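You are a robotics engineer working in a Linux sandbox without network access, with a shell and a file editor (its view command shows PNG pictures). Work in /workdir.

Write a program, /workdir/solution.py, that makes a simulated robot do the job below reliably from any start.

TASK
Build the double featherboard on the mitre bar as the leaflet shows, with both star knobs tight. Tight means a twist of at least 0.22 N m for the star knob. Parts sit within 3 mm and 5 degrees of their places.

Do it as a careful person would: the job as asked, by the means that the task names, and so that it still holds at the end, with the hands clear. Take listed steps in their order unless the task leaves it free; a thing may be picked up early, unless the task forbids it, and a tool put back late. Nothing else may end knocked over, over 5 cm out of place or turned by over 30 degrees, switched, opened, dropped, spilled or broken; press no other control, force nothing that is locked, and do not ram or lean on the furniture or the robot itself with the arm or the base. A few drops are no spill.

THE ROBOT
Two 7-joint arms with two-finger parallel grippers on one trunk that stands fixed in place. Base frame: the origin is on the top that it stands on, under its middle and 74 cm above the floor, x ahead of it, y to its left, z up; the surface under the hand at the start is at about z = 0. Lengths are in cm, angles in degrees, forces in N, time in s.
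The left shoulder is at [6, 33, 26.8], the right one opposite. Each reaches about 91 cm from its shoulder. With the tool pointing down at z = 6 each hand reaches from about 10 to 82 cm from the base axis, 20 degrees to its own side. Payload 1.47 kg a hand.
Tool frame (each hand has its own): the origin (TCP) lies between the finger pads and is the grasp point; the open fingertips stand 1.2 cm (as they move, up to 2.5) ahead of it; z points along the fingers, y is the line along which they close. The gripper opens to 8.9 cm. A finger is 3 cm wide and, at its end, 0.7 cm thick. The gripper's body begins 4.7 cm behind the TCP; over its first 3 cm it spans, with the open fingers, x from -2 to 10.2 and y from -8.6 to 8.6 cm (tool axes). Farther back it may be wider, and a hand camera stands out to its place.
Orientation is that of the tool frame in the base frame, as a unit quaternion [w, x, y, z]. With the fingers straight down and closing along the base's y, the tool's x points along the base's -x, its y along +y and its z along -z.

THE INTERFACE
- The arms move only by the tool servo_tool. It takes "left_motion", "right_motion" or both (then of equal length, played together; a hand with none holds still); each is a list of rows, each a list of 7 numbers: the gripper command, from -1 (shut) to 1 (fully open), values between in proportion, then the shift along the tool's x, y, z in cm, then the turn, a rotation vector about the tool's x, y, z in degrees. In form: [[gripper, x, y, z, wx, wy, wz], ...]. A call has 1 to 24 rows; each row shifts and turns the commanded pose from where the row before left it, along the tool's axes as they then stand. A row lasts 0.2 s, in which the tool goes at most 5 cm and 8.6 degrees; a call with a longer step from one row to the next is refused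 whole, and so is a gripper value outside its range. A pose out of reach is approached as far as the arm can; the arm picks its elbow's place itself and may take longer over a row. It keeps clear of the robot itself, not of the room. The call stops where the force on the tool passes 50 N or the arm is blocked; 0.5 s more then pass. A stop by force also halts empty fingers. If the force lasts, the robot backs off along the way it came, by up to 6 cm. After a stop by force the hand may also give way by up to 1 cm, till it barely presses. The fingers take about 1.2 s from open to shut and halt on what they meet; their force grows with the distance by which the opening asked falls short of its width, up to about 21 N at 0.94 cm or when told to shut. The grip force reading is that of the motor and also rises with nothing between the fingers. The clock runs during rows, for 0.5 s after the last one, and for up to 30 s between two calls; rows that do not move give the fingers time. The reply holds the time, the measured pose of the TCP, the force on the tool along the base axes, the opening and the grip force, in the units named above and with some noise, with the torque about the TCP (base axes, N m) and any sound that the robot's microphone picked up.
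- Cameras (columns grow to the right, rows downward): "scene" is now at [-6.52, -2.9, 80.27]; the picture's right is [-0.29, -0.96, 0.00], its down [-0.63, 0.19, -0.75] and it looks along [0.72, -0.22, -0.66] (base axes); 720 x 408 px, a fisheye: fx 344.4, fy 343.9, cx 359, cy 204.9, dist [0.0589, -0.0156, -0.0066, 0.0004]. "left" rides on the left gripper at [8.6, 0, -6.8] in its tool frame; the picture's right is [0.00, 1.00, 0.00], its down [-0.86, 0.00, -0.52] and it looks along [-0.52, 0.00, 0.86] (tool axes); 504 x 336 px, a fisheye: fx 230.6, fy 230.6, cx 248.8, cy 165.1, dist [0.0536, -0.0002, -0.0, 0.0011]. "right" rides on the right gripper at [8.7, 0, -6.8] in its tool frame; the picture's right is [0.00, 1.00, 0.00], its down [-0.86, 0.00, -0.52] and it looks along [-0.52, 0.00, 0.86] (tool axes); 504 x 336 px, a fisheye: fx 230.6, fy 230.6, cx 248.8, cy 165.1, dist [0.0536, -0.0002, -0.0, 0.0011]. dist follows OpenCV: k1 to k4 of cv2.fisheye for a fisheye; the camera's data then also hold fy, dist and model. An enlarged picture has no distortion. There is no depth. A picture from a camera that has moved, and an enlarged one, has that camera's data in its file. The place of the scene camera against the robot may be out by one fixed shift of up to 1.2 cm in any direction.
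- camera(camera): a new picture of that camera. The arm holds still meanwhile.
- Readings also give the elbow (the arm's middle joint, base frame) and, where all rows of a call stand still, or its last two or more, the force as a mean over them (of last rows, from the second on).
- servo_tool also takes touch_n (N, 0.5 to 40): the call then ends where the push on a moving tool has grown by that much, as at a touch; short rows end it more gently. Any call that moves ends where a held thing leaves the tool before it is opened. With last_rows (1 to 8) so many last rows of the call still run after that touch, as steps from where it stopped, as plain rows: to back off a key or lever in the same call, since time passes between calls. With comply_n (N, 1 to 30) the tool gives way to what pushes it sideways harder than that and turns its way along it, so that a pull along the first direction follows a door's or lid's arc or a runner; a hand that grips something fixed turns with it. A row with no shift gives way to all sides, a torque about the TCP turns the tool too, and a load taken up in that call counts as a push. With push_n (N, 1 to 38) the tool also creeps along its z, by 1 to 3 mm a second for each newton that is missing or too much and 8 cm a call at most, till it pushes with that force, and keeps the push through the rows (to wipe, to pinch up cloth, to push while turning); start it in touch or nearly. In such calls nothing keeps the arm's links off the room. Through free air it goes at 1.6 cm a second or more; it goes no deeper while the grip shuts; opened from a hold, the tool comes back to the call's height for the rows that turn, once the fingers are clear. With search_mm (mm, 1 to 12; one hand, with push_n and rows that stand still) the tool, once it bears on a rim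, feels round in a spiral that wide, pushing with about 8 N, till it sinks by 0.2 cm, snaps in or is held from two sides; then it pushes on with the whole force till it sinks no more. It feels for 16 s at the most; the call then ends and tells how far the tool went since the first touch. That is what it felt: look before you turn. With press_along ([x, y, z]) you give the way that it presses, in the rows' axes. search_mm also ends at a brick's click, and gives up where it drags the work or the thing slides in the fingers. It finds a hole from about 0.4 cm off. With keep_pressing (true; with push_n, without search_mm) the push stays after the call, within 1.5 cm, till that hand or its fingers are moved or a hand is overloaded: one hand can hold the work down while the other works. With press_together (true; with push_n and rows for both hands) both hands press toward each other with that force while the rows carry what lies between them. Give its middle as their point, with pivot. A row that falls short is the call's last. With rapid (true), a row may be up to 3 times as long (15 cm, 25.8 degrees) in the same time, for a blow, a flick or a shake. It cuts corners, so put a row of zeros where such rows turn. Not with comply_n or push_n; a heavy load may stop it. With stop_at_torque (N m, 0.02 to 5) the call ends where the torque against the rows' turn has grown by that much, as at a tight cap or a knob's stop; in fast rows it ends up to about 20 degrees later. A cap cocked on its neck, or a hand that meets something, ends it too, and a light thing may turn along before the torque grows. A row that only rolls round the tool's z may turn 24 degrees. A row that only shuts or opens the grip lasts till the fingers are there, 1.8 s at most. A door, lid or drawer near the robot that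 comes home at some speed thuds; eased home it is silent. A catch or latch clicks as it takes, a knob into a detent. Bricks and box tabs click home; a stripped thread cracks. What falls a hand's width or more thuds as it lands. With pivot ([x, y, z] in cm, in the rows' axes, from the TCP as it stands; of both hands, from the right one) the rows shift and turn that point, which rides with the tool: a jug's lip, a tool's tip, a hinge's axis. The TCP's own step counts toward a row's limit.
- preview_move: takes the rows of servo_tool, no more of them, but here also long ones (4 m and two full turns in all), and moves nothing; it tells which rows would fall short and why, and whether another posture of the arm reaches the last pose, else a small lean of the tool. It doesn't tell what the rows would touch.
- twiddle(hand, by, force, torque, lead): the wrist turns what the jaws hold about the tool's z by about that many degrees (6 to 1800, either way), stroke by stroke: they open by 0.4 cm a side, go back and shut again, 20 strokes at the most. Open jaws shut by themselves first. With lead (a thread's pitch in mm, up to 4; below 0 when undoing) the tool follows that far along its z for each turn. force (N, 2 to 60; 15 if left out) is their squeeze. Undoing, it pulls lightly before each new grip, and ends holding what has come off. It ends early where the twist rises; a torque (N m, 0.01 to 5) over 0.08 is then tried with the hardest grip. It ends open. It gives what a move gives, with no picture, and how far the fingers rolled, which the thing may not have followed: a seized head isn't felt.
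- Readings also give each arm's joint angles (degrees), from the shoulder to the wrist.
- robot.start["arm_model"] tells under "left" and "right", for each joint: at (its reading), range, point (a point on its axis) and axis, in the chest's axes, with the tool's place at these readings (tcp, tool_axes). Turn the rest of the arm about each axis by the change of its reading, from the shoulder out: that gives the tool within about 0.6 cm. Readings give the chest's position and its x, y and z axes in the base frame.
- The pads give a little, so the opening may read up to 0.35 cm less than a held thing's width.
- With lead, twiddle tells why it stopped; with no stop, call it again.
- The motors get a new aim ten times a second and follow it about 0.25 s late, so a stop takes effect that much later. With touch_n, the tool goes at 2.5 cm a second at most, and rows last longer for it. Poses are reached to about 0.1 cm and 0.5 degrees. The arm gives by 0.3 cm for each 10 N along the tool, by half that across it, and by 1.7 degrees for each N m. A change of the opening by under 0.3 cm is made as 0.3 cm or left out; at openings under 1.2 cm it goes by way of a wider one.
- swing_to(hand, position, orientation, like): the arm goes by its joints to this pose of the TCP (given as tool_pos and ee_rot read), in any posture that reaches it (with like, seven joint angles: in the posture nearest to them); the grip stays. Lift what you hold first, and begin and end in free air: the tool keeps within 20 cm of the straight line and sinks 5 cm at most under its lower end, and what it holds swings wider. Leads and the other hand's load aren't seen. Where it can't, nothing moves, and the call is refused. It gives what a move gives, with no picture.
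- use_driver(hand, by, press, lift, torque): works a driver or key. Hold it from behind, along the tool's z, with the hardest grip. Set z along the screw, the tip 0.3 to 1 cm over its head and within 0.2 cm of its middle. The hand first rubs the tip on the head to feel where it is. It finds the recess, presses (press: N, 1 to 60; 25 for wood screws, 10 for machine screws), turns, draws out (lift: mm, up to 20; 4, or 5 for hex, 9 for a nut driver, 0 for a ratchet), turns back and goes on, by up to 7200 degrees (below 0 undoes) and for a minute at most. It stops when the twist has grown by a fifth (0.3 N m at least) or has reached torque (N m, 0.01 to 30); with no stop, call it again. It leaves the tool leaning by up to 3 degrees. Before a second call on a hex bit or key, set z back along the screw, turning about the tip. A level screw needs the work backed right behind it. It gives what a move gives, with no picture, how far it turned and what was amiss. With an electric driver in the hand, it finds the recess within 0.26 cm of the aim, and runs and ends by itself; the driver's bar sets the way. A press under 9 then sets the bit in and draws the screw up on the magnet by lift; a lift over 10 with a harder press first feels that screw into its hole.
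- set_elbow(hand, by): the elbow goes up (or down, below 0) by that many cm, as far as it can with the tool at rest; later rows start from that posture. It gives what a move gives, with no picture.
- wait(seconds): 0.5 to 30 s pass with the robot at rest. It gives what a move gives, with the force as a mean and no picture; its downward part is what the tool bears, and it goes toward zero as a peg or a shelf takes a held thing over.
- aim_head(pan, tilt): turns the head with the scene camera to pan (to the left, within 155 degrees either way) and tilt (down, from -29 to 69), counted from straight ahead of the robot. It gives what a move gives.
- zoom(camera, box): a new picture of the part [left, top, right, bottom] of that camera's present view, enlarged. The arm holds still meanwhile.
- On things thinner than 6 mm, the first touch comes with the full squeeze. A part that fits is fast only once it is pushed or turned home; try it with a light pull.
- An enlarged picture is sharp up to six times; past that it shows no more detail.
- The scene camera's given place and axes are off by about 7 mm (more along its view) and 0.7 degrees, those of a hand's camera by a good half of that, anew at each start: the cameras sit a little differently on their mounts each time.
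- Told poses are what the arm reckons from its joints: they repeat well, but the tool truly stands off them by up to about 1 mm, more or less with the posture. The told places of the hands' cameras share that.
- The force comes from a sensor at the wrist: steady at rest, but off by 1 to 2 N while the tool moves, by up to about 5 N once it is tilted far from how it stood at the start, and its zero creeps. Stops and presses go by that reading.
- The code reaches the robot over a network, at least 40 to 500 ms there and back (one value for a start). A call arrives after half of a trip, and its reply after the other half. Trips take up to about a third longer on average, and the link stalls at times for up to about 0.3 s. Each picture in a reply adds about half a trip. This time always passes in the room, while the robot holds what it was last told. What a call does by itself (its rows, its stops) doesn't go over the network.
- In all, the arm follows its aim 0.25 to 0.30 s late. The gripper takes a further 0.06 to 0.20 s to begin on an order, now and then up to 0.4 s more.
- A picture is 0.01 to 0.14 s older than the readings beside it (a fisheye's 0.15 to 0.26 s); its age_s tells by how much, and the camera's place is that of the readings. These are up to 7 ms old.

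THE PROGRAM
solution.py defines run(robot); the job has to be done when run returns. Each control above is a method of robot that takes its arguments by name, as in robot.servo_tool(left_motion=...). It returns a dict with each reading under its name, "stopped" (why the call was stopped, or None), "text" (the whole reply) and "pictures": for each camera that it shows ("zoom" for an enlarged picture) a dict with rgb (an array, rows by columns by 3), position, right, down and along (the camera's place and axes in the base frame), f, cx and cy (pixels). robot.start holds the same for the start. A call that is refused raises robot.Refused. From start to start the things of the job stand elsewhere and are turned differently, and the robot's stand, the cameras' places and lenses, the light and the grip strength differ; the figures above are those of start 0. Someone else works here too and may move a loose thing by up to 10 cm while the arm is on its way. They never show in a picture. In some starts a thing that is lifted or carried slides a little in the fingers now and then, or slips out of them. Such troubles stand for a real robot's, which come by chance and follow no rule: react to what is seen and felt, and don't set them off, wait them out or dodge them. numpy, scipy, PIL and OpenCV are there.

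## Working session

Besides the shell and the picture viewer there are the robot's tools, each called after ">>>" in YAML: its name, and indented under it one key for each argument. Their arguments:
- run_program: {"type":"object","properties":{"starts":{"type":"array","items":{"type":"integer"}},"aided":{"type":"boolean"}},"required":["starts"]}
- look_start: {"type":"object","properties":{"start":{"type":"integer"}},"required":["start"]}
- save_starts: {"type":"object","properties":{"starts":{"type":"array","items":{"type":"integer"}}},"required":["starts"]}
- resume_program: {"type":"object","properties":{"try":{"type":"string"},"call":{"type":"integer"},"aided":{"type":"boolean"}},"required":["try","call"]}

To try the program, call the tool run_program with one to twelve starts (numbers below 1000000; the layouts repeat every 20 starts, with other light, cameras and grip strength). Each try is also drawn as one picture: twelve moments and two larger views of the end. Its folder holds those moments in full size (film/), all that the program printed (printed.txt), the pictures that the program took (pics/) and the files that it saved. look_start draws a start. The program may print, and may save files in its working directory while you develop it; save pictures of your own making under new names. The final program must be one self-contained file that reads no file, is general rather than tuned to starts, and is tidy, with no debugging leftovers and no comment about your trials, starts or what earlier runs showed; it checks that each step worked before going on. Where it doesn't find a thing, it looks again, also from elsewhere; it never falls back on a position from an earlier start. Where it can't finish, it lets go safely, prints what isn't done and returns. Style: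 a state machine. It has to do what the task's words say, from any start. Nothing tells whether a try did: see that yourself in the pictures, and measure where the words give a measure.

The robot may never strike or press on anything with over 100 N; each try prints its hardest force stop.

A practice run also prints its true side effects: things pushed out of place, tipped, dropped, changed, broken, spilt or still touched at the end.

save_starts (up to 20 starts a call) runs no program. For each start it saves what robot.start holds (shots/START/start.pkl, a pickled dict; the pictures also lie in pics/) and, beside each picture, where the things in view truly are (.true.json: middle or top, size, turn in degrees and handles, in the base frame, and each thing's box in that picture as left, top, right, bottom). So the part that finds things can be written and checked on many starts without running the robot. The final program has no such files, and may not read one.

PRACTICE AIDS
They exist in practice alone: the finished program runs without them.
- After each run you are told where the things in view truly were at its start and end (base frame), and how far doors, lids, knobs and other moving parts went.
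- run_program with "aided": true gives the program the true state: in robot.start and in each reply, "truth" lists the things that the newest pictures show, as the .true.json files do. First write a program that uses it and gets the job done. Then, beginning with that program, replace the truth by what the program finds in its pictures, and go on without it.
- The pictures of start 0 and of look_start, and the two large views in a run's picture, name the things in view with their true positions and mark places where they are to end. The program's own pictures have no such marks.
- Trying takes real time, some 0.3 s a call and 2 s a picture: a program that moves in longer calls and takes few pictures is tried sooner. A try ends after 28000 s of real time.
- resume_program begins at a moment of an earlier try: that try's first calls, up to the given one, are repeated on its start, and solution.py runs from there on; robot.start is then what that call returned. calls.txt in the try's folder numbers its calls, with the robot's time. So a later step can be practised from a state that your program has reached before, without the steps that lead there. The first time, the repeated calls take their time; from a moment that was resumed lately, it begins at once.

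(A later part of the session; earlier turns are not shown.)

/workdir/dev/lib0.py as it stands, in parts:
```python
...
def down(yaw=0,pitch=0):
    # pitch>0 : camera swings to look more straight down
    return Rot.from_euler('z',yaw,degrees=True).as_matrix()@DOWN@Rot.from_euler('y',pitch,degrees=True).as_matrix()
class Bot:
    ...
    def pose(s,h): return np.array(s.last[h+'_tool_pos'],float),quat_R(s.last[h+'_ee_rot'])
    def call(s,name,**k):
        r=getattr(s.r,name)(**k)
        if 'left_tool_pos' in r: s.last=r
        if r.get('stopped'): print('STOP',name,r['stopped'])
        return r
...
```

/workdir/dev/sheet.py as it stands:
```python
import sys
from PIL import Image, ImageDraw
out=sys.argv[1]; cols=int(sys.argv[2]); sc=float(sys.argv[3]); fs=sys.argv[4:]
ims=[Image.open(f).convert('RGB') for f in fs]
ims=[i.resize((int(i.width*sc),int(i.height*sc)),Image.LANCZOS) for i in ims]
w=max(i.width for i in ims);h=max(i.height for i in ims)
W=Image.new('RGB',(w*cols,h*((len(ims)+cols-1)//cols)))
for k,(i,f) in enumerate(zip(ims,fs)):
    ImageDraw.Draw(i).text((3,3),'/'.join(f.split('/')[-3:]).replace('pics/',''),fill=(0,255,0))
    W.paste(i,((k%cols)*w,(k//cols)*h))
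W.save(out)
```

>>> run_program:
  starts: [0]
  aided: true

```text
start 0: the program ran to its end; ended at 104 s after 72 calls; force stops 0; side effects: none; picture: runs/005_start0/film.png
truly, at the start (base frame, cm): walnut comb middle [41.7, 26.3, 2.8], turned -86.0 degrees; maple comb middle [41.7, -22.8, 2.8], turned -93.0 degrees; clamp strap middle [40.5, 2.0, 3.2], turned -90.0 degrees; spacer middle [31.5, 22.0, 3.1], turned -90.0 degrees; thick washer middle [25.0, 22.0, 3.3], turned -90.0 degrees; spacer middle [31.5, 28.0, 3.1], turned -90.0 degrees; thick washer middle [25.0, 28.0, 3.3], turned -90.0 degrees; star knob middle [29.5, -18.0, 3.4], turned -90.0 degrees; star knob middle [29.5, -25.5, 3.4], turned -90.0 degrees; mitre bar middle [28.5, 2.0, 6.1], turned -90.0 degrees; featherboard kit board middle [34.5, 2.0, 1.8], turned -90.0 degrees; featherboard leaflet middle [63.6, 7.9, 13.3], turned -88.0 degrees
truly, at the end (base frame, cm): walnut comb middle [41.7, 26.3, 2.8], turned -86.0 degrees; maple comb middle [41.7, -22.8, 2.8], turned -93.0 degrees; clamp strap middle [40.5, 2.0, 3.2], turned -90.0 degrees; spacer middle [31.5, 22.0, 3.1], turned -90.0 degrees; thick washer middle [25.0, 22.0, 3.3], turned -90.0 degrees; spacer middle [31.5, 28.0, 3.1], turned -90.0 degrees; thick washer middle [25.0, 28.0, 3.3], turned -90.0 degrees; star knob middle [29.5, -18.0, 3.4], turned -90.0 degrees; star knob middle [29.5, -25.5, 3.4], turned -90.0 degrees; mitre bar middle [28.5, 2.0, 6.1], turned -90.0 degrees; featherboard kit board middle [34.5, 2.0, 1.8], turned -90.0 degrees; featherboard leaflet middle [63.6, 7.9, 13.3], turned -88.0 degrees
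4, 14.7, 151.4, -0.7, 27.0, -53.2] [10.9, -29.6, 56.01] stopped in row 11 (right hand): the force on the tool changed by as much as was asked; the commanded pose now lies on the row's line, as far along as the tool got
still 85.4 [35.13, -11.52, 4.38] [0.0, 0.706, 0.708, 0.001] F [0.0, -0.1, 0.2] w 0.0 16.9 [21.6, 1.4, 14.7, 151.4, -0.7, 27.0, -53.2] [10.9, -29.6, 56.01] None
+1mm 86.3 [35.14, -11.52, 4.38] [0.0, 0.706, 0.708, 0.001] F [-0.6, -0.3, 2.9] w 0.0 14.5 [21.6, 1.5, 14.7, 151.4, -0.8, 27.0, -53.1] [10.9, -29.6, 56.01] None
+1mm 87.2 [35.14, -11.52, 4.38] [0.0, 0.706, 0.708, 0.001] F [-1.8, -1.2, 5.7] w 0.0 15.1 [21.6, 1.5, 14.7, 151.4, -0.8, 27.1, -53.1] [10.9, -29.6, 56.01] None
-10mm 88.1 [35.08, -11.55, 5.19] [0.0, 0.706, 0.708, 0.003] F [0.2, -0.1, -0.1] w 0.0 16.6 [21.6, -0.2, 14.8, 151.4, 0.2, 28.6, -53.9] [10.09, -29.9, 56.11] None
x+.3mm 94.0 [34.99, -11.51, 15.02] [0.002, 0.706, 0.708, -0.001] F [0.1, -0.2, -0.1] w 5.61 0.1 [22.4, -15.0, 14.1, 145.9, 4.5, 48.9, -57.0] [3.02, -32.8, 56.4] None
x+.3mm 95.0 [35.06, -11.38, 14.96] [0.002, 0.706, 0.708, -0.002] F [-0.1, -0.1, -0.2] w 5.61 0.1 [22.5, -14.8, 14.2, 145.7, 4.5, 48.9, -56.9] [3.12, -32.78, 56.41] None
x+.3mm 95.9 [35.06, -11.38, 14.97] [0.002, 0.706, 0.708, -0.001] F [-0.1, -0.3, -0.1] w 5.61 0.1 [22.5, -14.8, 14.2, 145.7, 4.5, 48.9, -56.9] [3.12, -32.78, 56.41] None
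0 97.1 [35.06, -11.38, 14.97] [0.002, 0.706, 0.708, -0.001] F [0.0, -0.3, 0.0] w 5.61 0.1 [22.5, -14.8, 14.2, 145.7, 4.5, 48.9, -56.9] [3.12, -32.78, 56.41] None
0 98.2 [35.06, -11.38, 14.97] [0.002, 0.706, 0.708, -0.001] F [0.1, -0.2, -0.2] w 5.61 0.0 [22.5, -14.8, 14.2, 145.7, 4.5, 48.9, -56.9] [3.12, -32.78, 56.41] None
0 99.3 [35.06, -11.38, 14.97] [0.002, 0.706, 0.708, -0.001] F [0.0, -0.2, -0.1] w 5.61 0.0 [22.5, -14.8, 14.2, 145.7, 4.5, 48.9, -56.9] [3.12, -32.78, 56.41] None
up8 100.4 [35.02, -11.41, 23.04] [0.002, 0.707, 0.708, 0.001] F [0.0, 0.0, 0.0] w 5.61 0.0 [22.7, -21.5, 12.8, 137.4, 4.9, 63.6, -57.8] [0.01, -34.21, 55.9] None
0 101.5 [35.03, -11.41, 23.01] [0.001, 0.707, 0.708, -0.001] F [0.1, 0.0, 0.0] w 5.61 0.0 [22.7, -21.3, 12.8, 137.3, 4.9, 63.8, -57.7] [0.1, -34.22, 56.02] None
0 102.6 [35.03, -11.41, 23.01] [0.002, 0.707, 0.708, -0.001] F [0.1, 0.0, -0.2] w 5.61 0.0 [22.7, -21.3, 12.8, 137.3, 4.9, 63.8, -57.7] [0.1, -34.22, 56.02] None
0 103.7 [35.03, -11.41, 23.01] [0.002, 0.707, 0.708, -0.001] F [0.2, 0.0, -0.1] w 5.61 0.1 [22.7, -21.3, 12.8, 137.3, 4.9, 63.8, -57.7] [0.1, -34.22, 56.02] None
```

```bash
cd /workdir/runs/005_start0; head -6 printed.txt | cut -c1-200; grep -E "^(open|touch|still|\+1mm|-10)" printed.txt | sed -E 's/\[[^]]*\] \[[^]]*\] (None|stopped).*/\1/' | cut -c1-130 | head -36; ls pics | grep png; cd pics; python3 /workdir/dev/sheet.py /workdir/pics/a.png 2 0.9 $(ls *zoom.png) $(ls *scene.png | tail -1)
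```

```text
a 3.1 [34.94, -20.08, 25.04] [0.0, 0.706, 0.708, 0.001] F [-0.2, -0.2, -0.1] w 8.87 0.1 [19.0, -31.3, 4.2, 141.9, 2.5, 69.3, -68.4] [-4.3, -36.1, 54.58] None
a 6.2 [35.01, 28.0, 28.0] [0.0, 0.707, 0.707, 0.001] F [0.0, -0.1, -0.1] w 8.87 0.1 [-10.2, -38.3, 15.4, 140.4, 9.6, 76.9, 89.8] [-7.69, 29.11, 52.89] None
a 9.3 [35.01, 27.98, 28.02] [0.001, 1.0, 0.0, 0.0] F [-0.6, -0.1, -0.1] w 8.87 0.0 [11.0, -36.7, -1.0, 140.6, -0.5, 76.0, 10.4] [-7.0, 35.6, 53.4] None
a 12.4 [35.02, 28.05, 27.99] [0.002, 0.707, -0.707, 0.001] F [0.0, -0.1, 0.2] w 8.87 0.1 [31.9, -38.6, -17.1, 140.3, -10.6, 77.3, -69.2] [-5.42, 41.89, 52.79] None
b 14.2 [33.07, -11.99, 7.03] [-0.001, 0.707, 0.707, -0.001] F [0.1, -0.1, 0.1] w 8.87 0.1 [23.4, -6.8, 14.8, 154.2, 3.3, 32.6, -54.7] [6.9, -31.12, 56.49] None
b 15.1 [35.06, -11.57, 6.92] [0.002, 0.708, 0.707, 0.003] F [-0.2, 0.0, -0.4] w 8.87 0.1 [22.4, -3.5, 14.3, 151.0, 1.2, 32.1, -54.2] [8.6, -30.5, 56.4] None
open 1 17.5 [34.88, -11.47, 5.24] [0.002, 0.708, 0.707, -0.003] F [0.1, -0.1, 0.0] w 8.87 0.0 None
touch 23.2 [34.94, -11.44, 3.18] [0.001, 0.708, 0.707, -0.003] F [-0.1, -0.5, 0.6] w 8.87 0.1 stopped
still 24.5 [34.94, -11.44, 3.18] [0.002, 0.708, 0.706, -0.003] F [0.0, -0.2, 0.2] w 8.87 0.0 None
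+1mm 25.4 [34.95, -11.43, 3.17] [0.001, 0.708, 0.707, -0.002] F [-0.7, -1.0, 2.6] w 8.87 0.2 None
+1mm 26.3 [34.96, -11.43, 3.17] [0.001, 0.707, 0.707, -0.002] F [-1.4, 0.0, 4.7] w 8.87 0.0 None
-10mm 27.2 [34.91, -11.49, 4.01] [0.001, 0.708, 0.707, -0.002] F [-0.2, -0.1, -0.3] w 8.87 0.1 None
open 0.6 30.2 [35.02, -11.47, 5.21] [-0.001, 0.708, 0.707, 0.001] F [0.0, -0.1, -0.4] w 7.07 0.1 None
touch 34.0 [35.04, -11.48, 3.8] [-0.001, 0.708, 0.707, 0.0] F [-0.1, -0.3, 0.5] w 7.07 0.1 stopped
still 35.4 [35.04, -11.47, 3.8] [-0.001, 0.707, 0.707, 0.001] F [0.1, -0.3, 0.3] w 7.07 0.4 None
+1mm 36.3 [35.06, -11.47, 3.79] [-0.001, 0.707, 0.707, 0.0] F [-0.3, -0.8, 2.6] w 7.13 0.6 None
+1mm 37.2 [35.08, -11.47, 3.78] [-0.001, 0.707, 0.707, 0.0] F [-1.1, -1.6, 5.3] w 7.16 1.3 None
-10mm 38.1 [35.01, -11.5, 4.51] [-0.001, 0.708, 0.707, 0.001] F [0.0, -0.5, -0.4] w 7.07 0.0 None
open 0.25 41.1 [34.98, -11.51, 5.24] [-0.001, 0.707, 0.707, 0.001] F [0.2, -0.3, -0.1] w 5.61 0.0 None
touch 44.5 [35.02, -11.46, 4.12] [-0.001, 0.707, 0.707, 0.001] F [0.1, -0.3, 0.4] w 5.61 0.2 stopped
still 45.8 [35.02, -11.45, 4.13] [-0.001, 0.708, 0.707, 0.001] F [0.2, 0.0, 0.2] w 5.61 0.0 None
+1mm 46.7 [35.03, -11.49, 4.12] [-0.001, 0.708, 0.707, 0.001] F [0.4, 1.2, 2.1] w 5.61 0.1 None
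+1mm 47.6 [35.04, -11.5, 4.11] [-0.001, 0.708, 0.707, 0.0] F [-1.1, -0.5, 5.6] w 5.64 0.7 None
-10mm 48.6 [34.96, -11.5, 4.93] [-0.001, 0.705, 0.71, -0.001] F [0.1, -0.2, -0.1] w 5.61 0.0 None
open 0 51.6 [35.05, -11.52, 5.22] [0.003, 0.708, 0.706, 0.0] F [-0.1, -0.1, -0.1] w 4.4 0.1 None
touch 54.4 [35.09, -11.47, 4.33] [0.003, 0.708, 0.706, 0.0] F [0.0, -0.2, 0.5] w 4.4 0.2 stopped
still 55.7 [35.09, -11.47, 4.33] [0.003, 0.708, 0.706, 0.0] F [0.1, -0.3, 0.3] w 4.4 0.3 None
+1mm 56.6 [35.11, -11.46, 4.32] [0.002, 0.708, 0.706, 0.001] F [-0.3, -0.9, 2.5] w 4.4 0.3 None
+1mm 57.6 [35.13, -11.46, 4.31] [0.001, 0.708, 0.707, 0.0] F [-0.9, -1.7, 5.2] w 4.43 0.7 None
-10mm 58.5 [35.03, -11.5, 5.12] [0.003, 0.708, 0.707, 0.0] F [0.3, -0.1, -0.3] w 4.4 0.0 None
open -0.2 61.5 [35.01, -11.51, 5.22] [-0.001, 0.708, 0.706, -0.001] F [0.1, -0.2, -0.3] w 3.6 0.1 None
touch 64.1 [35.01, -11.48, 4.4] [-0.001, 0.708, 0.706, -0.001] F [0.2, -0.3, 0.1] w 3.6 0.0 stopped
still 65.4 [35.02, -11.47, 4.4] [-0.001, 0.708, 0.706, -0.001] F [0.0, -0.4, 0.1] w 3.6 0.0 None
+1mm 66.3 [35.04, -11.47, 4.4] [-0.001, 0.708, 0.706, 0.0] F [-0.8, -0.8, 2.7] w 3.56 0.0 None
+1mm 67.2 [35.05, -11.47, 4.39] [-0.001, 0.708, 0.706, -0.001] F [-1.4, -1.7, 5.2] w 3.6 0.6 None
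-10mm 68.2 [35.0, -11.52, 5.15] [-0.001, 0.708, 0.706, -0.001] F [0.1, -0.2, -0.2] w 3.6 0.0 None
open -0.45 71.1 [34.99, -11.53, 5.26] [-0.001, 0.708, 0.706, -0.001] F [0.1, -0.2, -0.1] w 2.39 0.2 None
touch 74.0 [35.04, -11.51, 4.47] [-0.001, 0.708, 0.706, -0.001] F [0.0, -0.3, 0.3] w 2.39 0.0 stopped
still 75.4 [35.05, -11.5, 4.47] [-0.001, 0.708, 0.706, -0.001] F [0.1, -0.4, 0.0] w 2.39 0.1 None
+1mm 76.3 [35.06, -11.49, 4.46] [-0.001, 0.708, 0.706, -0.001] F [-0.7, -0.9, 2.4] w 2.36 0.0 None
+1mm 77.2 [35.08, -11.49, 4.46] [-0.001, 0.708, 0.706, -0.001] F [-1.4, -1.7, 5.0] w 2.39 0.3 None
-10mm 78.2 [34.93, -11.43, 5.18] [-0.001, 0.708, 0.706, -0.002] F [-0.2, -0.4, -0.6] w 2.39 0.0 None
000_left.png
000_right.png
000_scene.png
012_right.png
057_right.png
075_zoom.png
078_scene.png
```

View /workdir/pics/a.png

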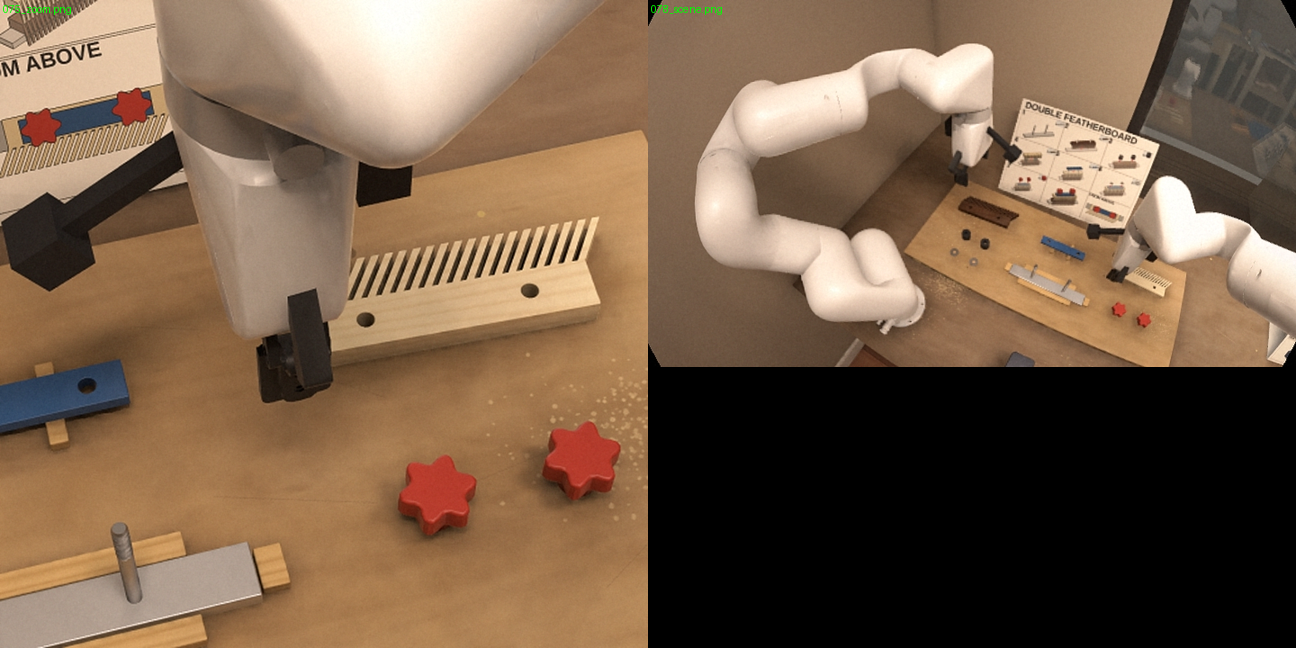

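```bash
cd /workdir
cat dev/lib0.py > solution.py; cat >> solution.py <<'EOF'
class T:
    def __init__(s,b,h): s.b=b; s.h=h; s.p,s.R=b.pose(h)
    def go(s,p,R=None,step=4.,still=0,tag='',**k):
        R=s.R if R is None else R; p=np.array(p,float)
        rows=s.b.rows(s.h,p,R,step,p0=s.p,R0=s.R)+[[1,0,0,0,0,0,0]]*still
        for i in range(0,len(rows),24): s.b.call('servo_tool',**{s.h+'_motion':rows[i:i+24]},**k)
        s.p,s.R=p,R
        q,Q=s.b.pose(s.h); s.e=q-p
        print(tag,np.round(p,2),'err mm',np.round(10*(q-p),1),'deg',np.round(Rot.from_matrix(Q@R.T).as_rotvec(degrees=True),2),s.b.last[s.h+'_joint angles'])
def run(robot):
    b=Bot(robot); t=T(b,'right')
    t.go([28.5,-12,20],down(-90))
    t.go(t.p,still=2,tag='still')
    for i in range(6): t.go(t.p+[0,0,-.5],tag='dn')
    for i in range(6): t.go(t.p+[0.03,0,0],tag='x')
    for i in range(6): t.go(t.p+[0,0.03,0],tag='y')
    for i in range(4): t.go(t.p+[0,0,-1],step=.1,tag='slowdn')
    for i in range(3): t.go(t.p+[0,0,-1],step=.25,still=3,tag='dn+still')
    for i in range(3): t.go(t.p+[0,0,-1],step=.25,touch_n=3,tag='dn touch')
    for i in range(3): t.go(t.p+[0,0,3],tag='up')
    for i in range(3): t.go(t.p,still=10,tag='still')
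    goal=np.array([30,-10,15.])
    t.go(goal,tag='goal')
    for i in range(8):
        q,_=b.pose('right'); t.go(t.p+(goal-q),tag='corr'); print('     left',np.round(10*(b.pose('right')[0]-goal),1))
EOF
```

```text
(no output)
```

>>> run_program:
  starts: [0]
  aided: true

```text
start 0: the program ran to its end; ended at 63 s after 45 calls; force stops 0; side effects: none; picture: runs/006_start0/film.png
truly, at the start (base frame, cm): walnut comb middle [41.7, 26.3, 2.8], turned -86.0 degrees; maple comb middle [41.7, -22.8, 2.8], turned -93.0 degrees; clamp strap middle [40.5, 2.0, 3.2], turned -90.0 degrees; spacer middle [31.5, 22.0, 3.1], turned -90.0 degrees; thick washer middle [25.0, 22.0, 3.3], turned -90.0 degrees; spacer middle [31.5, 28.0, 3.1], turned -90.0 degrees; thick washer middle [25.0, 28.0, 3.3], turned -90.0 degrees; star knob middle [29.5, -18.0, 3.4], turned -90.0 degrees; star knob middle [29.5, -25.5, 3.4], turned -90.0 degrees; mitre bar middle [28.5, 2.0, 6.1], turned -90.0 degrees; featherboard kit board middle [34.5, 2.0, 1.8], turned -90.0 degrees; featherboard leaflet middle [63.6, 7.9, 13.3], turned -88.0 degrees
truly, at the end (base frame, cm): walnut comb middle [41.7, 26.3, 2.8], turned -86.0 degrees; maple comb middle [41.7, -22.8, 2.8], turned -93.0 degrees; clamp strap middle [40.5, 2.0, 3.2], turned -90.0 degrees; spacer middle [31.5, 22.0, 3.1], turned -90.0 degrees; thick washer middle [25.0, 22.0, 3.3], turned -90.0 degrees; spacer middle [31.5, 28.0, 3.1], turned -90.0 degrees; thick washer middle [25.0, 28.0, 3.3], turned -90.0 degrees; star knob middle [29.5, -18.0, 3.4], turned -90.0 degrees; star knob middle [29.5, -25.5, 3.4], turned -90.0 degrees; mitre bar middle [28.5, 2.0, 6.1], turned -90.0 degrees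; featherboard kit board middle [34.5, 2.0, 1.8], turned -90.0 degrees; featherboard leaflet middle [63.6, 7.9, 13.3], turned -88.0 degrees
n+still [ 28.68 -11.82  10.  ] err mm [ 0.1 -0.2 -0.4] deg [ 0.08 -0.08 -0.  ] [26.8, -19.2, 17.4, 159.1, 8.8, 39.5, -53.5]
dn touch [ 28.68 -11.82   9.  ] err mm [-0.1 -0.2 -0.5] deg [ 0.   -0.16 -0.  ] [26.7, -17.4, 17.7, 159.7, 8.5, 37.1, -53.2]
dn touch [ 28.68 -11.82   8.  ] err mm [ 0.4 -0.1 -0.1] deg [ 0.   -0.16 -0.  ] [26.4, -15.4, 18.0, 160.1, 8.2, 34.8, -52.9]
dn touch [ 28.68 -11.82   7.  ] err mm [ 0.5 -0.2  0.2] deg [ 0.   -0.16 -0.  ] [26.2, -13.5, 18.2, 160.6, 7.7, 32.3, -52.6]
up [ 28.68 -11.82  10.  ] err mm [-0.2 -0.6 -0.1] deg [ 0.08 -0.24 -0.  ] [27.0, -19.4, 17.2, 159.2, 8.8, 39.5, -53.5]
up [ 28.68 -11.82  13.  ] err mm [ 0.2 -0.1  0. ] deg [ 0.08 -0.24 -0.  ] [27.4, -24.1, 16.3, 157.0, 9.0, 46.3, -54.0]
up [ 28.68 -11.82  16.  ] err mm [-0.1 -0.6 -0.3] deg [ 0.08 -0.24 -0.  ] [27.5, -27.9, 15.3, 154.3, 8.9, 52.9, -54.2]
still [ 28.68 -11.82  16.  ] err mm [-0.1 -0.3 -0.4] deg [ 0.08 -0.08 -0.  ] [27.5, -27.8, 15.3, 154.2, 8.8, 52.9, -54.2]
still [ 28.68 -11.82  16.  ] err mm [-0.1 -0.3 -0.4] deg [ 0.08 -0.08 -0.  ] [27.5, -27.8, 15.3, 154.2, 8.8, 52.9, -54.2]
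still [ 28.68 -11.82  16.  ] err mm [-0.1 -0.3 -0.4] deg [ 0.08 -0.08 -0.  ] [27.5, -27.8, 15.3, 154.2, 8.8, 52.9, -54.2]
goal [ 30. -10.  15.] err mm [ 0.   0.3 -0.8] deg [ 0.   -0.16 -0.  ] [26.9, -21.4, 16.8, 151.2, 7.9, 49.6, -52.5]
corr [ 30.   -10.03  15.08] err mm [-0.4 -0.6 -0.3] deg [ 0.08 -0.08 -0.  ] [27.0, -21.9, 16.7, 151.3, 8.0, 49.8, -52.7]
     left [-0.4 -0.9  0.5]
corr [30.04 -9.94 15.03] err mm [-0.4 -0.2  0.2] deg [ 0.08 -0.08 -0.  ] [27.0, -21.6, 16.8, 151.1, 8.0, 49.8, -52.5]
     left [0.  0.4 0.5]
corr [30.04 -9.98 14.98] err mm [-0.4  0.2 -0.3] deg [ 0.08 -0.08 -0.  ] [27.0, -21.5, 16.8, 151.2, 8.0, 49.6, -52.5]
     left [ 0.   0.4 -0.5]
corr [ 30.04 -10.02  15.03] err mm [ 0.4 -0.7  0.1] deg [ 0.08 -0.08 -0.  ] [26.9, -21.7, 16.6, 151.2, 7.9, 49.8, -52.8]
     left [ 0.8 -0.9  0.4]
corr [29.96 -9.93 14.99] err mm [ 0.4 -0.5 -0.6] deg [ 0.08 -0.08 -0.  ] [27.0, -21.5, 16.8, 151.2, 8.0, 49.6, -52.5]
     left [ 0.   0.2 -0.7]
corr [29.96 -9.95 15.06] err mm [ 0.4 -0.  -0.2] deg [ 0.08 -0.08 -0.  ] [27.0, -21.6, 16.8, 151.2, 8.0, 49.7, -52.5]
     left [0.  0.5 0.4]
corr [ 29.96 -10.    15.02] err mm [ 0.2 -0.6  0.2] deg [ 0.08 -0.08 -0.  ] [27.0, -21.8, 16.7, 151.3, 8.0, 49.8, -52.7]
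     left [-0.2 -0.6  0.4]
corr [29.98 -9.94 14.98] err mm [ 0.2 -0.3 -0.3] deg [ 0.08 -0.08 -0.  ] [27.0, -21.5, 16.8, 151.2, 7.9, 49.5, -52.5]
     left [ 0.   0.3 -0.5]
```

```bash
cd /workdir/runs/; head -24 $(ls -d * | tail -1)/printed.txt | cut -c1-150
```

```text
 [ 28.5 -12.   20. ] err mm [-0.2 -0.4 -0.1] deg [ 0.08 -0.08  0.16] [27.0, -32.0, 14.6, 150.0, 8.8, 61.3, -54.8]
still [ 28.5 -12.   20. ] err mm [-0.1 -0.4 -0.2] deg [ 0.08 -0.08  0.16] [27.1, -32.0, 14.6, 150.1, 8.8, 61.2, -54.7]
dn [ 28.5 -12.   19.5] err mm [ 0.  -0.7 -0.7] deg [ 0.  0. -0.] [27.1, -31.6, 14.7, 150.7, 8.8, 60.3, -54.7]
dn [ 28.5 -12.   19. ] err mm [ 0.5 -0.4  0.2] deg [ 0.08 -0.08  0.16] [27.1, -31.2, 14.8, 151.2, 8.8, 59.3, -54.7]
dn [ 28.5 -12.   18.5] err mm [-0.3 -0.2 -0.6] deg [ 0.   -0.16  0.16] [27.2, -30.8, 15.0, 151.9, 9.0, 58.3, -54.6]
dn [ 28.5 -12.   18. ] err mm [-0.1  0.  -0.8] deg [ 0.08 -0.08 -0.  ] [27.2, -30.3, 15.2, 152.4, 9.0, 57.2, -54.6]
dn [ 28.5 -12.   17.5] err mm [ 0.1  0.  -0.6] deg [ 0.08 -0.08 -0.  ] [27.2, -29.8, 15.3, 153.0, 9.0, 56.2, -54.6]
dn [ 28.5 -12.   17. ] err mm [ 0.1 -0.8 -0.1] deg [ 0.08 -0.08 -0.  ] [27.2, -29.5, 15.3, 153.5, 9.1, 55.3, -54.6]
x [ 28.53 -12.    17.  ] err mm [-0.2 -0.9 -0.1] deg [ 0.08 -0.08 -0.  ] [27.2, -29.5, 15.3, 153.6, 9.1, 55.3, -54.6]
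x [ 28.56 -12.    17.  ] err mm [-0.5 -0.9 -0.1] deg [ 0.08 -0.08 -0.  ] [27.2, -29.5, 15.3, 153.6, 9.1, 55.3, -54.6]
x [ 28.59 -12.    17.  ] err mm [0.4 0.1 0. ] deg [ 0.08 -0.08 -0.  ] [27.1, -29.2, 15.3, 153.3, 9.0, 55.2, -54.6]
x [ 28.62 -12.    17.  ] err mm [-0.   0.1  0. ] deg [ 0.08 -0.08 -0.  ] [27.1, -29.2, 15.3, 153.3, 9.0, 55.2, -54.6]
x [ 28.65 -12.    17.  ] err mm [-0.3  0.1  0. ] deg [ 0.08 -0.08 -0.  ] [27.1, -29.2, 15.3, 153.3, 9.0, 55.2, -54.6]
x [ 28.68 -12.    17.  ] err mm [-0.6  0.1  0. ] deg [ 0.08 -0.08 -0.  ] [27.1, -29.2, 15.3, 153.3, 9.0, 55.2, -54.6]
y [ 28.68 -11.97  17.  ] err mm [-0.6 -0.2  0. ] deg [ 0.08 -0.08 -0.  ] [27.1, -29.2, 15.3, 153.3, 9.0, 55.2, -54.6]
y [ 28.68 -11.94  17.  ] err mm [-0.6 -0.5  0. ] deg [ 0.08 -0.08 -0.  ] [27.1, -29.2, 15.3, 153.3, 9.0, 55.2, -54.6]
y [ 28.68 -11.91  17.  ] err mm [-0.3  0.1  0. ] deg [ 0.08 -0.08 -0.  ] [27.1, -29.0, 15.4, 153.2, 9.0, 55.1, -54.5]
y [ 28.68 -11.88  17.  ] err mm [-0.3 -0.2  0. ] deg [ 0.08 -0.08 -0.  ] [27.1, -29.0, 15.4, 153.2, 9.0, 55.1, -54.5]
y [ 28.68 -11.85  17.  ] err mm [-0.3 -0.5  0. ] deg [ 0.08 -0.08 -0.  ] [27.1, -29.0, 15.4, 153.2, 9.0, 55.1, -54.5]
y [ 28.68 -11.82  17.  ] err mm [ 0.1  0.2 -0.2] deg [ 0.08 -0.08 -0.  ] [27.1, -28.8, 15.5, 153.1, 9.0, 55.1, -54.4]
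slowdn [ 28.68 -11.82  16.  ] err mm [ 0.3 -0.2 -0.4] deg [ 0.   -0.16 -0.  ] [27.1, -27.7, 15.7, 154.1, 9.0, 53.0, -54.4]
slowdn [ 28.68 -11.82  15.  ] err mm [ 0.6 -0.4 -0.2] deg [ 0.08 -0.08 -0.  ] [27.1, -26.6, 15.9, 155.1, 9.1, 50.9, -54.3]
slowdn [ 28.68 -11.82  14.  ] err mm [-0.1 -0.4  0. ] deg [ 0.   -0.16 -0.  ] [27.1, -25.4, 16.2, 156.1, 9.1, 48.7, -54.2]
slowdn [ 28.68 -11.82  13.  ] err mm [-0.3  0.2 -0.6] deg [ 0.   -0.16 -0.  ] [27.2, -23.9, 16.6, 156.9, 9.1, 46.4, -54.0]
```

```bash
cd /workdir
cat > dev/meas.py <<'EOF'
import json,numpy as np,cv2
from PIL import Image
def load(f):
    d=json.load(open(f+'.json')); d['rgb']=np.array(Image.open(f+'.png').convert('RGB')); return d
def back(d,uv,z):
    R=np.array([d['right'],d['down'],d['along']]).T
    r=np.c_[(uv[:,0]-d['cx'])/d['f'],(uv[:,1]-d['cy'])/d['f'],np.ones(len(uv))]@R.T
    return np.array(d['position'])+r*((z-d['position'][2])/r[:,2])[:,None]
P='runs/004_start0/pics/'
def cont(mask): return [c[:,0].astype(float) for c in cv2.findContours(mask.astype(np.uint8),cv2.RETR_LIST,cv2.CHAIN_APPROX_NONE)[0] if len(c)>60]
def circ(p):
    A=np.c_[2*p[:,:2],np.ones(len(p))]; s=np.linalg.lstsq(A,(p[:,:2]**2).sum(1),rcond=None)[0]; return s[:2],np.sqrt(s[2]+s[:2]@s[:2])
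def up(d,k=4):
    e=dict(d); e['rgb']=cv2.resize(d['rgb'],None,fx=k,fy=k,interpolation=cv2.INTER_CUBIC); e['f']=d['f']*k; e['cx']=(d['cx']+.5)*k-.5; e['cy']=(d['cy']+.5)*k-.5; return e
holes=[];outl=[]
for n in ('023','024'):
    d=up(load(P+n+'_zoom')); g=cv2.GaussianBlur(d['rgb'],(0,0),3)[...,1]
    for c in cont(g>150):
        p=back(d,c,3.6)
        if len(c)>3000: outl.append(p[(c.min(1)>5)&(c.max(1)<2010)])
    for c in cont(g>125):
        p=back(d,c,3.6); m,r=circ(p)
        if .35<r<.6 and np.std(np.linalg.norm(p[:,:2]-m,axis=1))<.02: holes.append(m); print('hole',m,r)
a,b=holes[0],holes[-1]; L=np.linalg.norm(b-a); print('spacing',L); u=(b-a)/L; v=np.array([u[1],-u[0]])
p=np.vstack(outl)[:,:2]-(a+b)/2; q=np.c_[p@u,p@v]*9/L
print('v range',np.percentile(q[:,1],[1,5,97,99.5]),'u range',q[:,0].min(),q[:,0].max(),'body',np.percentile(q[(q[:,1]<1)&(q[:,1]>-1)&(abs(q[:,0])>6),0],[10,90]))
for vv in (1.0,1.3,1.4,1.5,1.6,2.0,3.0,3.8):
    x=np.sort(q[abs(q[:,1]-vv)<.004,0]); gr=np.split(x,np.where(np.diff(x)>.1)[0]+1); e=np.round([g.mean() for g in gr],2); print(vv,len(e),e[:6],e[-4:])
d=up(load(P+'026_zoom')); r=cv2.GaussianBlur(d['rgb'],(0,0),2).astype(int)
for c in cont((r[...,2]-r[...,0]>10)):
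    p=back(d,c,3.6); print('strap',len(c),np.ptp(p,axis=0),circ(p))
d=up(load(P+'020_zoom')); r=cv2.GaussianBlur(d['rgb'],(0,0),2).astype(float)
for c in cont((r[...,0]/r[...,1]>1.85)):
    if len(c)<2000: continue
    p=back(d,c,4.6)[:,:2]; m=(p.min(0)+p.max(0))/2; print('knob',m,np.ptp(p,axis=0)); an=np.degrees(np.arctan2(*(p-m).T)); rr=np.linalg.norm(p-m,axis=1); an=abs((an+30)%60-30)
    print([round(rr[abs(an-k)<1].mean(),3) for k in range(0,31,3)])
for n,z in (('037',3.5),('039',4.2)):
    d=load(P+n+'_zoom'); print(n,d['position'],d['f'])
    g=d['rgb'].astype(float).mean(2); c0={'037':(194,221),'039':(192,222)}[n]
    pol=cv2.warpPolar(g,(150,360),c0,150,cv2.INTER_LINEAR).mean(0); gr=np.abs(np.gradient(pol)); s=(d['position'][2]-z)/d['f']
    print([(round(i*s,3),round(gr[i],1)) for i in range(2,148) if gr[i]>=gr[i-1] and gr[i]>gr[i+1] and gr[i]>1])
EOF
python3 dev/meas.py
```

```text
hole [ 39.9592627  -26.82011566] 0.5070554955042875
hole [ 40.46627054 -17.48305274] 0.505242119865784
spacing 9.350818193589884
v range [-1.58312839 -1.57798492  4.00015121  4.00590671] u range -9.587399113334031 7.979836300308311 body [-7.96547624  7.96698854]
1.0 2 [-7.97  7.97] [-7.97  7.97]
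1.3 2 [-7.96  7.96] [-7.96  7.96]
1.4 41 [-8.01 -7.6  -7.25 -6.82 -6.47 -6.04] [6.77 7.19 7.55 7.98]
1.5 41 [-8.08 -7.66 -7.29 -6.88 -6.52 -6.1 ] [6.72 7.13 7.49 7.92]
1.6 41 [-8.14 -7.72 -7.35 -6.94 -6.58 -6.16] [6.66 7.07 7.44 7.85]
2.0 41 [-8.38 -7.96 -7.6  -7.18 -6.82 -6.4 ] [6.41 6.83 7.19 7.61]
3.0 40 [-8.99 -8.55 -8.2  -7.78 -7.42 -7.  ] [5.8  6.22 6.58 7.  ]
3.8 38 [-9.48 -9.03 -8.69 -8.26 -7.91 -7.48] [5.31 5.74 6.09 6.52]
strap 335 [0.97567458 0.92646758 0.        ] (array([40.23236903,  6.48883083]), np.float64(0.4733441602873927))
strap 330 [0.96983826 0.93850616 0.        ] (array([40.2172265 , -2.85408354]), np.float64(0.4691974192529137))
strap 3895 [2.46680293e+00 1.34261432e+01 3.55271368e-15] (array([40.21574214,  1.82969285]), np.float64(4.553019571472346))
knob [ 29.31742078 -18.19576324] [3.71553012 4.18470546]
[np.float64(2.089), np.float64(2.06), np.float64(2.027), np.float64(1.959), np.float64(1.867), np.float64(1.782), np.float64(1.684), np.float64(1.599), np.float64(1.542), np.float64(1.504), np.float64(1.479)]
037 [24.96, 22.0, 19.49] 1590.4
[(0.241, np.float64(7.5)), (0.352, np.float64(21.2)), (0.442, np.float64(47.1)), (1.136, np.float64(34.3)), (1.176, np.float64(1.1)), (1.206, np.float64(1.5))]
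039 [31.58, 21.96, 20.17] 1590.4
[(0.251, np.float64(4.0)), (0.351, np.float64(3.2)), (0.452, np.float64(13.0)), (1.235, np.float64(8.9)), (1.285, np.float64(15.9))]
```

```bash
cd /workdir
cat > dev/lib1.py <<'EOF'
import numpy as np, cv2, pickle
from scipy.spatial.transform import Rotation as Rot
def quat_R(q): return Rot.from_quat([q[1],q[2],q[3],q[0]]).as_matrix()
DOWN=np.diag([-1.,1,-1])
def down(yaw=0,pitch=0):
    return Rot.from_euler('z',yaw,degrees=True).as_matrix()@DOWN@Rot.from_euler('y',pitch,degrees=True).as_matrix()
def reach(w): return np.interp(w,[0,2.39,3.6,4.4,5.61,7.07,8.87],[2.38,2.47,2.40,2.33,2.12,1.80,1.18])
def fish(c,v):
    r=np.hypot(v[0],v[1]); th=np.arctan2(r,v[2]); k=c['dist']
    td=th*(1+k[0]*th**2+k[1]*th**4+k[2]*th**6+k[3]*th**8)
    return np.array([c['cx']+c['f']*td*v[0]/max(r,1e-9),c['cy']+c['fy']*td*v[1]/max(r,1e-9)])
class Arm:
    def __init__(s,robot,h):
        s.r=robot; s.h=h; s.last=robot.start; s.p,s.R=s.pose(); s.g=1. if s.width()>8.5 else s.width()/4.44-1
        if s.last[h+'_finger_force']>5: s.g=-1.
        c=robot.start['pictures'].get(h)
        s.c=c or dict(f=230.6,fy=230.6,cx=248.8,cy=165.1,dist=[0.0536,0,0,0.001])
        s.t=np.array([8.7,0,-6.8]); s.Rc=np.array([[0,-.856,-.517],[1,0,0],[0,-.517,.856]])
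    def pose(s): return np.array(s.last[s.h+'_tool_pos'],float),quat_R(s.last[s.h+'_ee_rot'])
    def width(s): return s.last[s.h+'_gripper_width']
    def show(s,tag):
        r=s.last;h=s.h
        print(f"{tag:14s} t{r['t']} p{r[h+'_tool_pos']} F{r[h+'_ft_force']} T{r[h+'_wrist_torque']} w{r[h+'_gripper_width']} f{r[h+'_finger_force']} j7 {r[h+'_joint angles'][6]}",(r['stopped'] or '')[:200])
    def servo(s,rows,**k):
        s.last=s.r.servo_tool(**{s.h+'_motion':rows},**k); return s.last['stopped']
    def go(s,p,R=None,step=3.,rv=None,**k):
        p=np.array(p,float); R=s.R if R is None else R; p0=s.p
        if rv is None: rv=Rot.from_matrix(s.R.T@R).as_rotvec(degrees=True)
        n=int(max(1,np.ceil(np.linalg.norm(p-p0)/step),np.ceil(np.linalg.norm(rv)/8)))
        rows=[];Rc=s.R
        for i in range(n):
            rows.append([s.g,*map(float,Rc.T@((p-p0)/n)),*map(float,rv/n)]); Rc=Rc@Rot.from_rotvec(rv/n,degrees=True).as_matrix()
        for i in range(0,n,24):
            if s.servo(rows[i:i+24],**k):
                q,Q=s.pose(); d=(p-p0)/max(1e-9,np.linalg.norm(p-p0)); s.p=p0+d*((q-p0)@d); return True
        s.p,s.R=p,R
        return False
    def start_turn(s,p,yaw):
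        j7=s.last[s.h+'_joint angles'][6]; sg=1 if s.h=='right' else -1
        a=Rot.from_matrix(s.R.T@down(yaw)).as_rotvec(degrees=True)[2]
        a=min((a-360,a,a+360),key=lambda a:abs(j7+sg*a+50))
        s.go(p,s.R@Rot.from_euler('z',a,degrees=True).as_matrix(),rv=np.array([0,0,a])); s.go(p,down(yaw))
    def jaws(s,w):
        s.g=float(np.clip(w/4.44-1,-1,1)); s.servo([[s.g,0,0,0,0,0,0]])
    def zoom(s,P,half):
        p,R=s.pose(); v=(R@s.Rc).T@(np.array(P)-(p+R@s.t)); u=fish(s.c,v); k=s.c['f']*half/np.linalg.norm(v)
        box=[max(0,u[0]-k),max(0,u[1]-k),min(504,u[0]+k),min(336,u[1]+k)]
        return s.r.zoom(camera=s.h,box=[int(round(x)) for x in box])
EOF
cat dev/lib1.py > solution.py; cat >> solution.py <<'EOF'
def truth(r,name): return [t for t in r['truth'] if t['name']==name]
def pick(a,xy,yaw,w,tipz,half,lift=2.5):
    z=tipz+reach(w)
    a.jaws(min(8.88,w+1.6))
    a.go([*xy,a.p[2]],down(yaw)); a.go([*xy,z+5]); a.zoom([*xy,tipz+1],half)
    a.go([*xy,z+2]); a.go([*xy,z],step=.4,touch_n=4); a.show('at part')
    a.jaws(0); a.show('shut')
    a.go(a.p+[0,0,lift],step=.5); a.show('lifted')
    return z
def put(a,xy,yaw,tipoff,w,zseat,half):
    off=reach(w)+tipoff
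    a.go([*a.p[:2],11.2+off]); a.go([*xy,11.2+off],down(yaw)); a.show('over')
    a.zoom(a.p+[0,0,-2.2],half)
    a.go([*xy,9.4+off],step=.1,touch_n=6); a.show('entered')
    a.go([*xy,zseat-.4+off],step=.3,touch_n=8); a.show('seated'); print('   bottom z',round(a.pose()[0][2]-off,2))
def release(a,w,P,half):
    a.jaws(w+1.0); a.show('open'); a.go([*a.p[:2],15]); r=a.zoom(P,half)
    print([(t['name'],t['centre'],t['yaw'],t['tilt']) for t in r['truth'] if abs(t['centre'][0]-29)<2.5 and abs(t['centre'][1]-2)<6])
def run(robot):
    L=Arm(robot,'left'); R=Arm(robot,'right')
    R.start_turn([35,-25,22],-90); L.start_turn([35,30,22],90)
    y0=2.
    def comb(a,c,cyaw,tyaw,zseat):
        th=np.radians(cyaw+90); u=np.array([-np.sin(th),np.cos(th)])
        pick(a,np.array(c)+.8*u,tyaw+cyaw+90,5.6,2.3,9)
        put(a,[28.5+1.2,y0],tyaw,.3,5.6,zseat,8); release(a,5.6,[28.5,y0,zseat+1.6],9)
    comb(L,[41.72,26.3],-86,90,3.0)
    for sy,dy in ((22,-4.5),(28,4.5)):
        pick(L,[31.5,sy],90,2.6,2.8,3); put(L,[28.5,y0+dy],90,.8,2.6,4.6,2.5); release(L,2.6,[28.5,y0+dy,7],4)
    L.go([33,30,20])
    comb(R,[41.72,-22.82],-93,-90,6.8)
    pick(R,[40.5,y0],-90,2.4,2.95,7); put(R,[28.5,y0],-90,.15,2.4,8.4,7); release(R,2.4,[28.5,y0,9.2],7)
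    R.go([33,-25,20])
    for sy,dy in ((22,-4.5),(28,4.5)):
        pick(L,[25,sy],90,2.4,3.05,3); put(L,[28.5,y0+dy],90,-.15,2.4,9.2,2.5); release(L,2.4,[28.5,y0+dy,9.5],3)
    L.go([33,30,20])
    for sy,dy in ((-18,4.5),(-25.5,-4.5)):
        pick(R,[29.5,sy],-90,3.5,3.2,3.5); put(R,[28.5,y0+dy],-90,1.2,3.5,9.5,3)
        r=robot.twiddle(hand='right',by=1800,lead=1.25,torque=0.35); R.last=r; print(r['text']); R.p,R.R=R.pose(); R.g=R.width()/4.44-1
        release(R,3.6,[28.5,y0+dy,12],3)
        R.go(R.p+[0,0,3],down(-90))
    R.go([33,-25,20])
EOF
```

```text
(no output)
```

>>> run_program:
  starts: [0]
  aided: true

```text
start 0: the program crashed; ended at 300 s after 142 calls; force stops 0; side effects: none; picture: runs/007_start0/film.png
truly, at the start (base frame, cm): walnut comb middle [41.7, 26.3, 2.8], turned -86.0 degrees; maple comb middle [41.7, -22.8, 2.8], turned -93.0 degrees; clamp strap middle [40.5, 2.0, 3.2], turned -90.0 degrees; spacer middle [31.5, 22.0, 3.1], turned -90.0 degrees; thick washer middle [25.0, 22.0, 3.3], turned -90.0 degrees; spacer middle [31.5, 28.0, 3.1], turned -90.0 degrees; thick washer middle [25.0, 28.0, 3.3], turned -90.0 degrees; star knob middle [29.5, -18.0, 3.4], turned -90.0 degrees; star knob middle [29.5, -25.5, 3.4], turned -90.0 degrees; mitre bar middle [28.5, 2.0, 6.1], turned -90.0 degrees; featherboard kit board middle [34.5, 2.0, 1.8], turned -90.0 degrees; featherboard leaflet middle [63.6, 7.9, 13.3], turned -88.0 degrees
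truly, at the end (base frame, cm): walnut comb middle [42.0, 18.3, 2.8], turned -89.0 degrees; maple comb middle [41.6, -22.8, 2.8], turned -94.0 degrees; clamp strap middle [28.4, 2.0, 5.5], turned -90.0 degrees; spacer middle [28.5, -2.5, 4.0], turned -90.0 degrees; thick washer middle [28.4, -2.5, 6.1], turned -91.0 degrees; spacer middle [28.4, 6.5, 4.0], turned -91.0 degrees; thick washer middle [28.5, 6.5, 6.1], turned -115.0 degrees; star knob middle [28.4, 6.6, 11.1], turned -90.0 degrees; star knob middle [29.5, -25.5, 3.4], turned -90.0 degrees; featherboard leaflet middle [63.6, 7.9, 13.3], turned -88.0 degrees; featherboard kit board middle [34.5, 2.0, 1.8], turned -90.0 degrees; mitre bar middle [28.4, 2.1, 6.1], turned -90.0 degrees
.2, -0.3, 0.7] T[0.04, 0.04, 0.0] w3.53 f21.3 j7 -27.9 stopped in row 3 (right hand): the force on the tool changed by as much as was asked; the commanded pose now lies on the row's line, as far along as the tool got
   bottom z 10.15
t: 287.4
left_tool_pos: [33.09, 29.91, 20.04]
left_ee_rot: [0.002, 0.707, -0.707, -0.001]
left_ft_force: [0.4, -0.1, -0.1]
left_mean force: [0.22, -0.15, -0.15]
left_wrist_torque: [0.02, 0.04, -0.02]
left_gripper_width: 3.41
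left_finger_force: 0.1
left_joint angles: [43.6, -46.6, -32.5, 154.1, -24.4, 69.5, -61.0]
left_elbow: [-5.31, 47.61, 50.19]
right_tool_pos: [28.4, 6.54, 13.3]
right_ee_rot: [-0.003, -0.705, 0.71, -0.006]
right_ft_force: [0.2, 0.1, 0.1]
right_mean force: [0.14, -0.02, 0.09]
right_wrist_torque: [0.01, 0.04, -0.01]
right_gripper_width: 5.24
right_finger_force: 0.0
right_joint angles: [37.8, 5.1, 23.1, 128.0, -3.4, 47.9, 153.6]
right_elbow: [10.61, -26.81, 55.62]
chest position: [-0.01, -0.0, 26.8]
chest axes: [[1.0, 0.0, 0.0], [0.0, 1.0, 0.0], [0.0, 0.0, 1.0]]
head pan, tilt: [-17.0, 41.5]
fingers rolled: 1080.0
strokes: 7
open           t288.8 p[28.4, 6.54, 13.3] F[0.1, 0.0, 0.2] T[0.02, 0.03, -0.01] w4.65 f0.0 j7 153.6 
[('clamp strap', [28.4, 2.0, 5.5], -90.0, 0), ('spacer', [28.5, -2.5, 4.0], -90.0, 0), ('thick washer', [28.4, -2.5, 6.1], -91.0, 0), ('spacer', [28.4, 6.5, 4.0], -91.0, 0), ('thick washer', [28.5, 6.5, 6.1], -115.0, 0), ('star knob', [28.4, 6.6, 11.1], -90.0, 0), ('mitre bar', [28.4, 2.1, 6.1], -90.0, 0)]
Traceback (most recent call last):
  File "solution.py", line 86, in run
    pick(R,[29.5,sy],-90,3.5,3.2,3.5); put(R,[28.5,y0+dy],-90,1.2,3.5,9.5,3)
    ~~~~^^^^^^^^^^^^^^^^^^^^^^^^^^^^^
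  File "solution.py", line 53, in pick
    a.go([*xy,a.p[2]],down(yaw)); a.go([*xy,z+5]); a.zoom([*xy,tipz+1],half)
                                                   ~~~~~~^^^^^^^^^^^^^^^^^^^
  File "solution.py", line 48, in zoom
    return s.r.zoom(camera=s.h,box=[int(round(x)) for x in box])
           ~~~~~~~~^^^^^^^^^^^^^^^^^^^^^^^^^^^^^^^^^^^^^^^^^^^^^
Refused: -71 is not a number from 0 to 504
```

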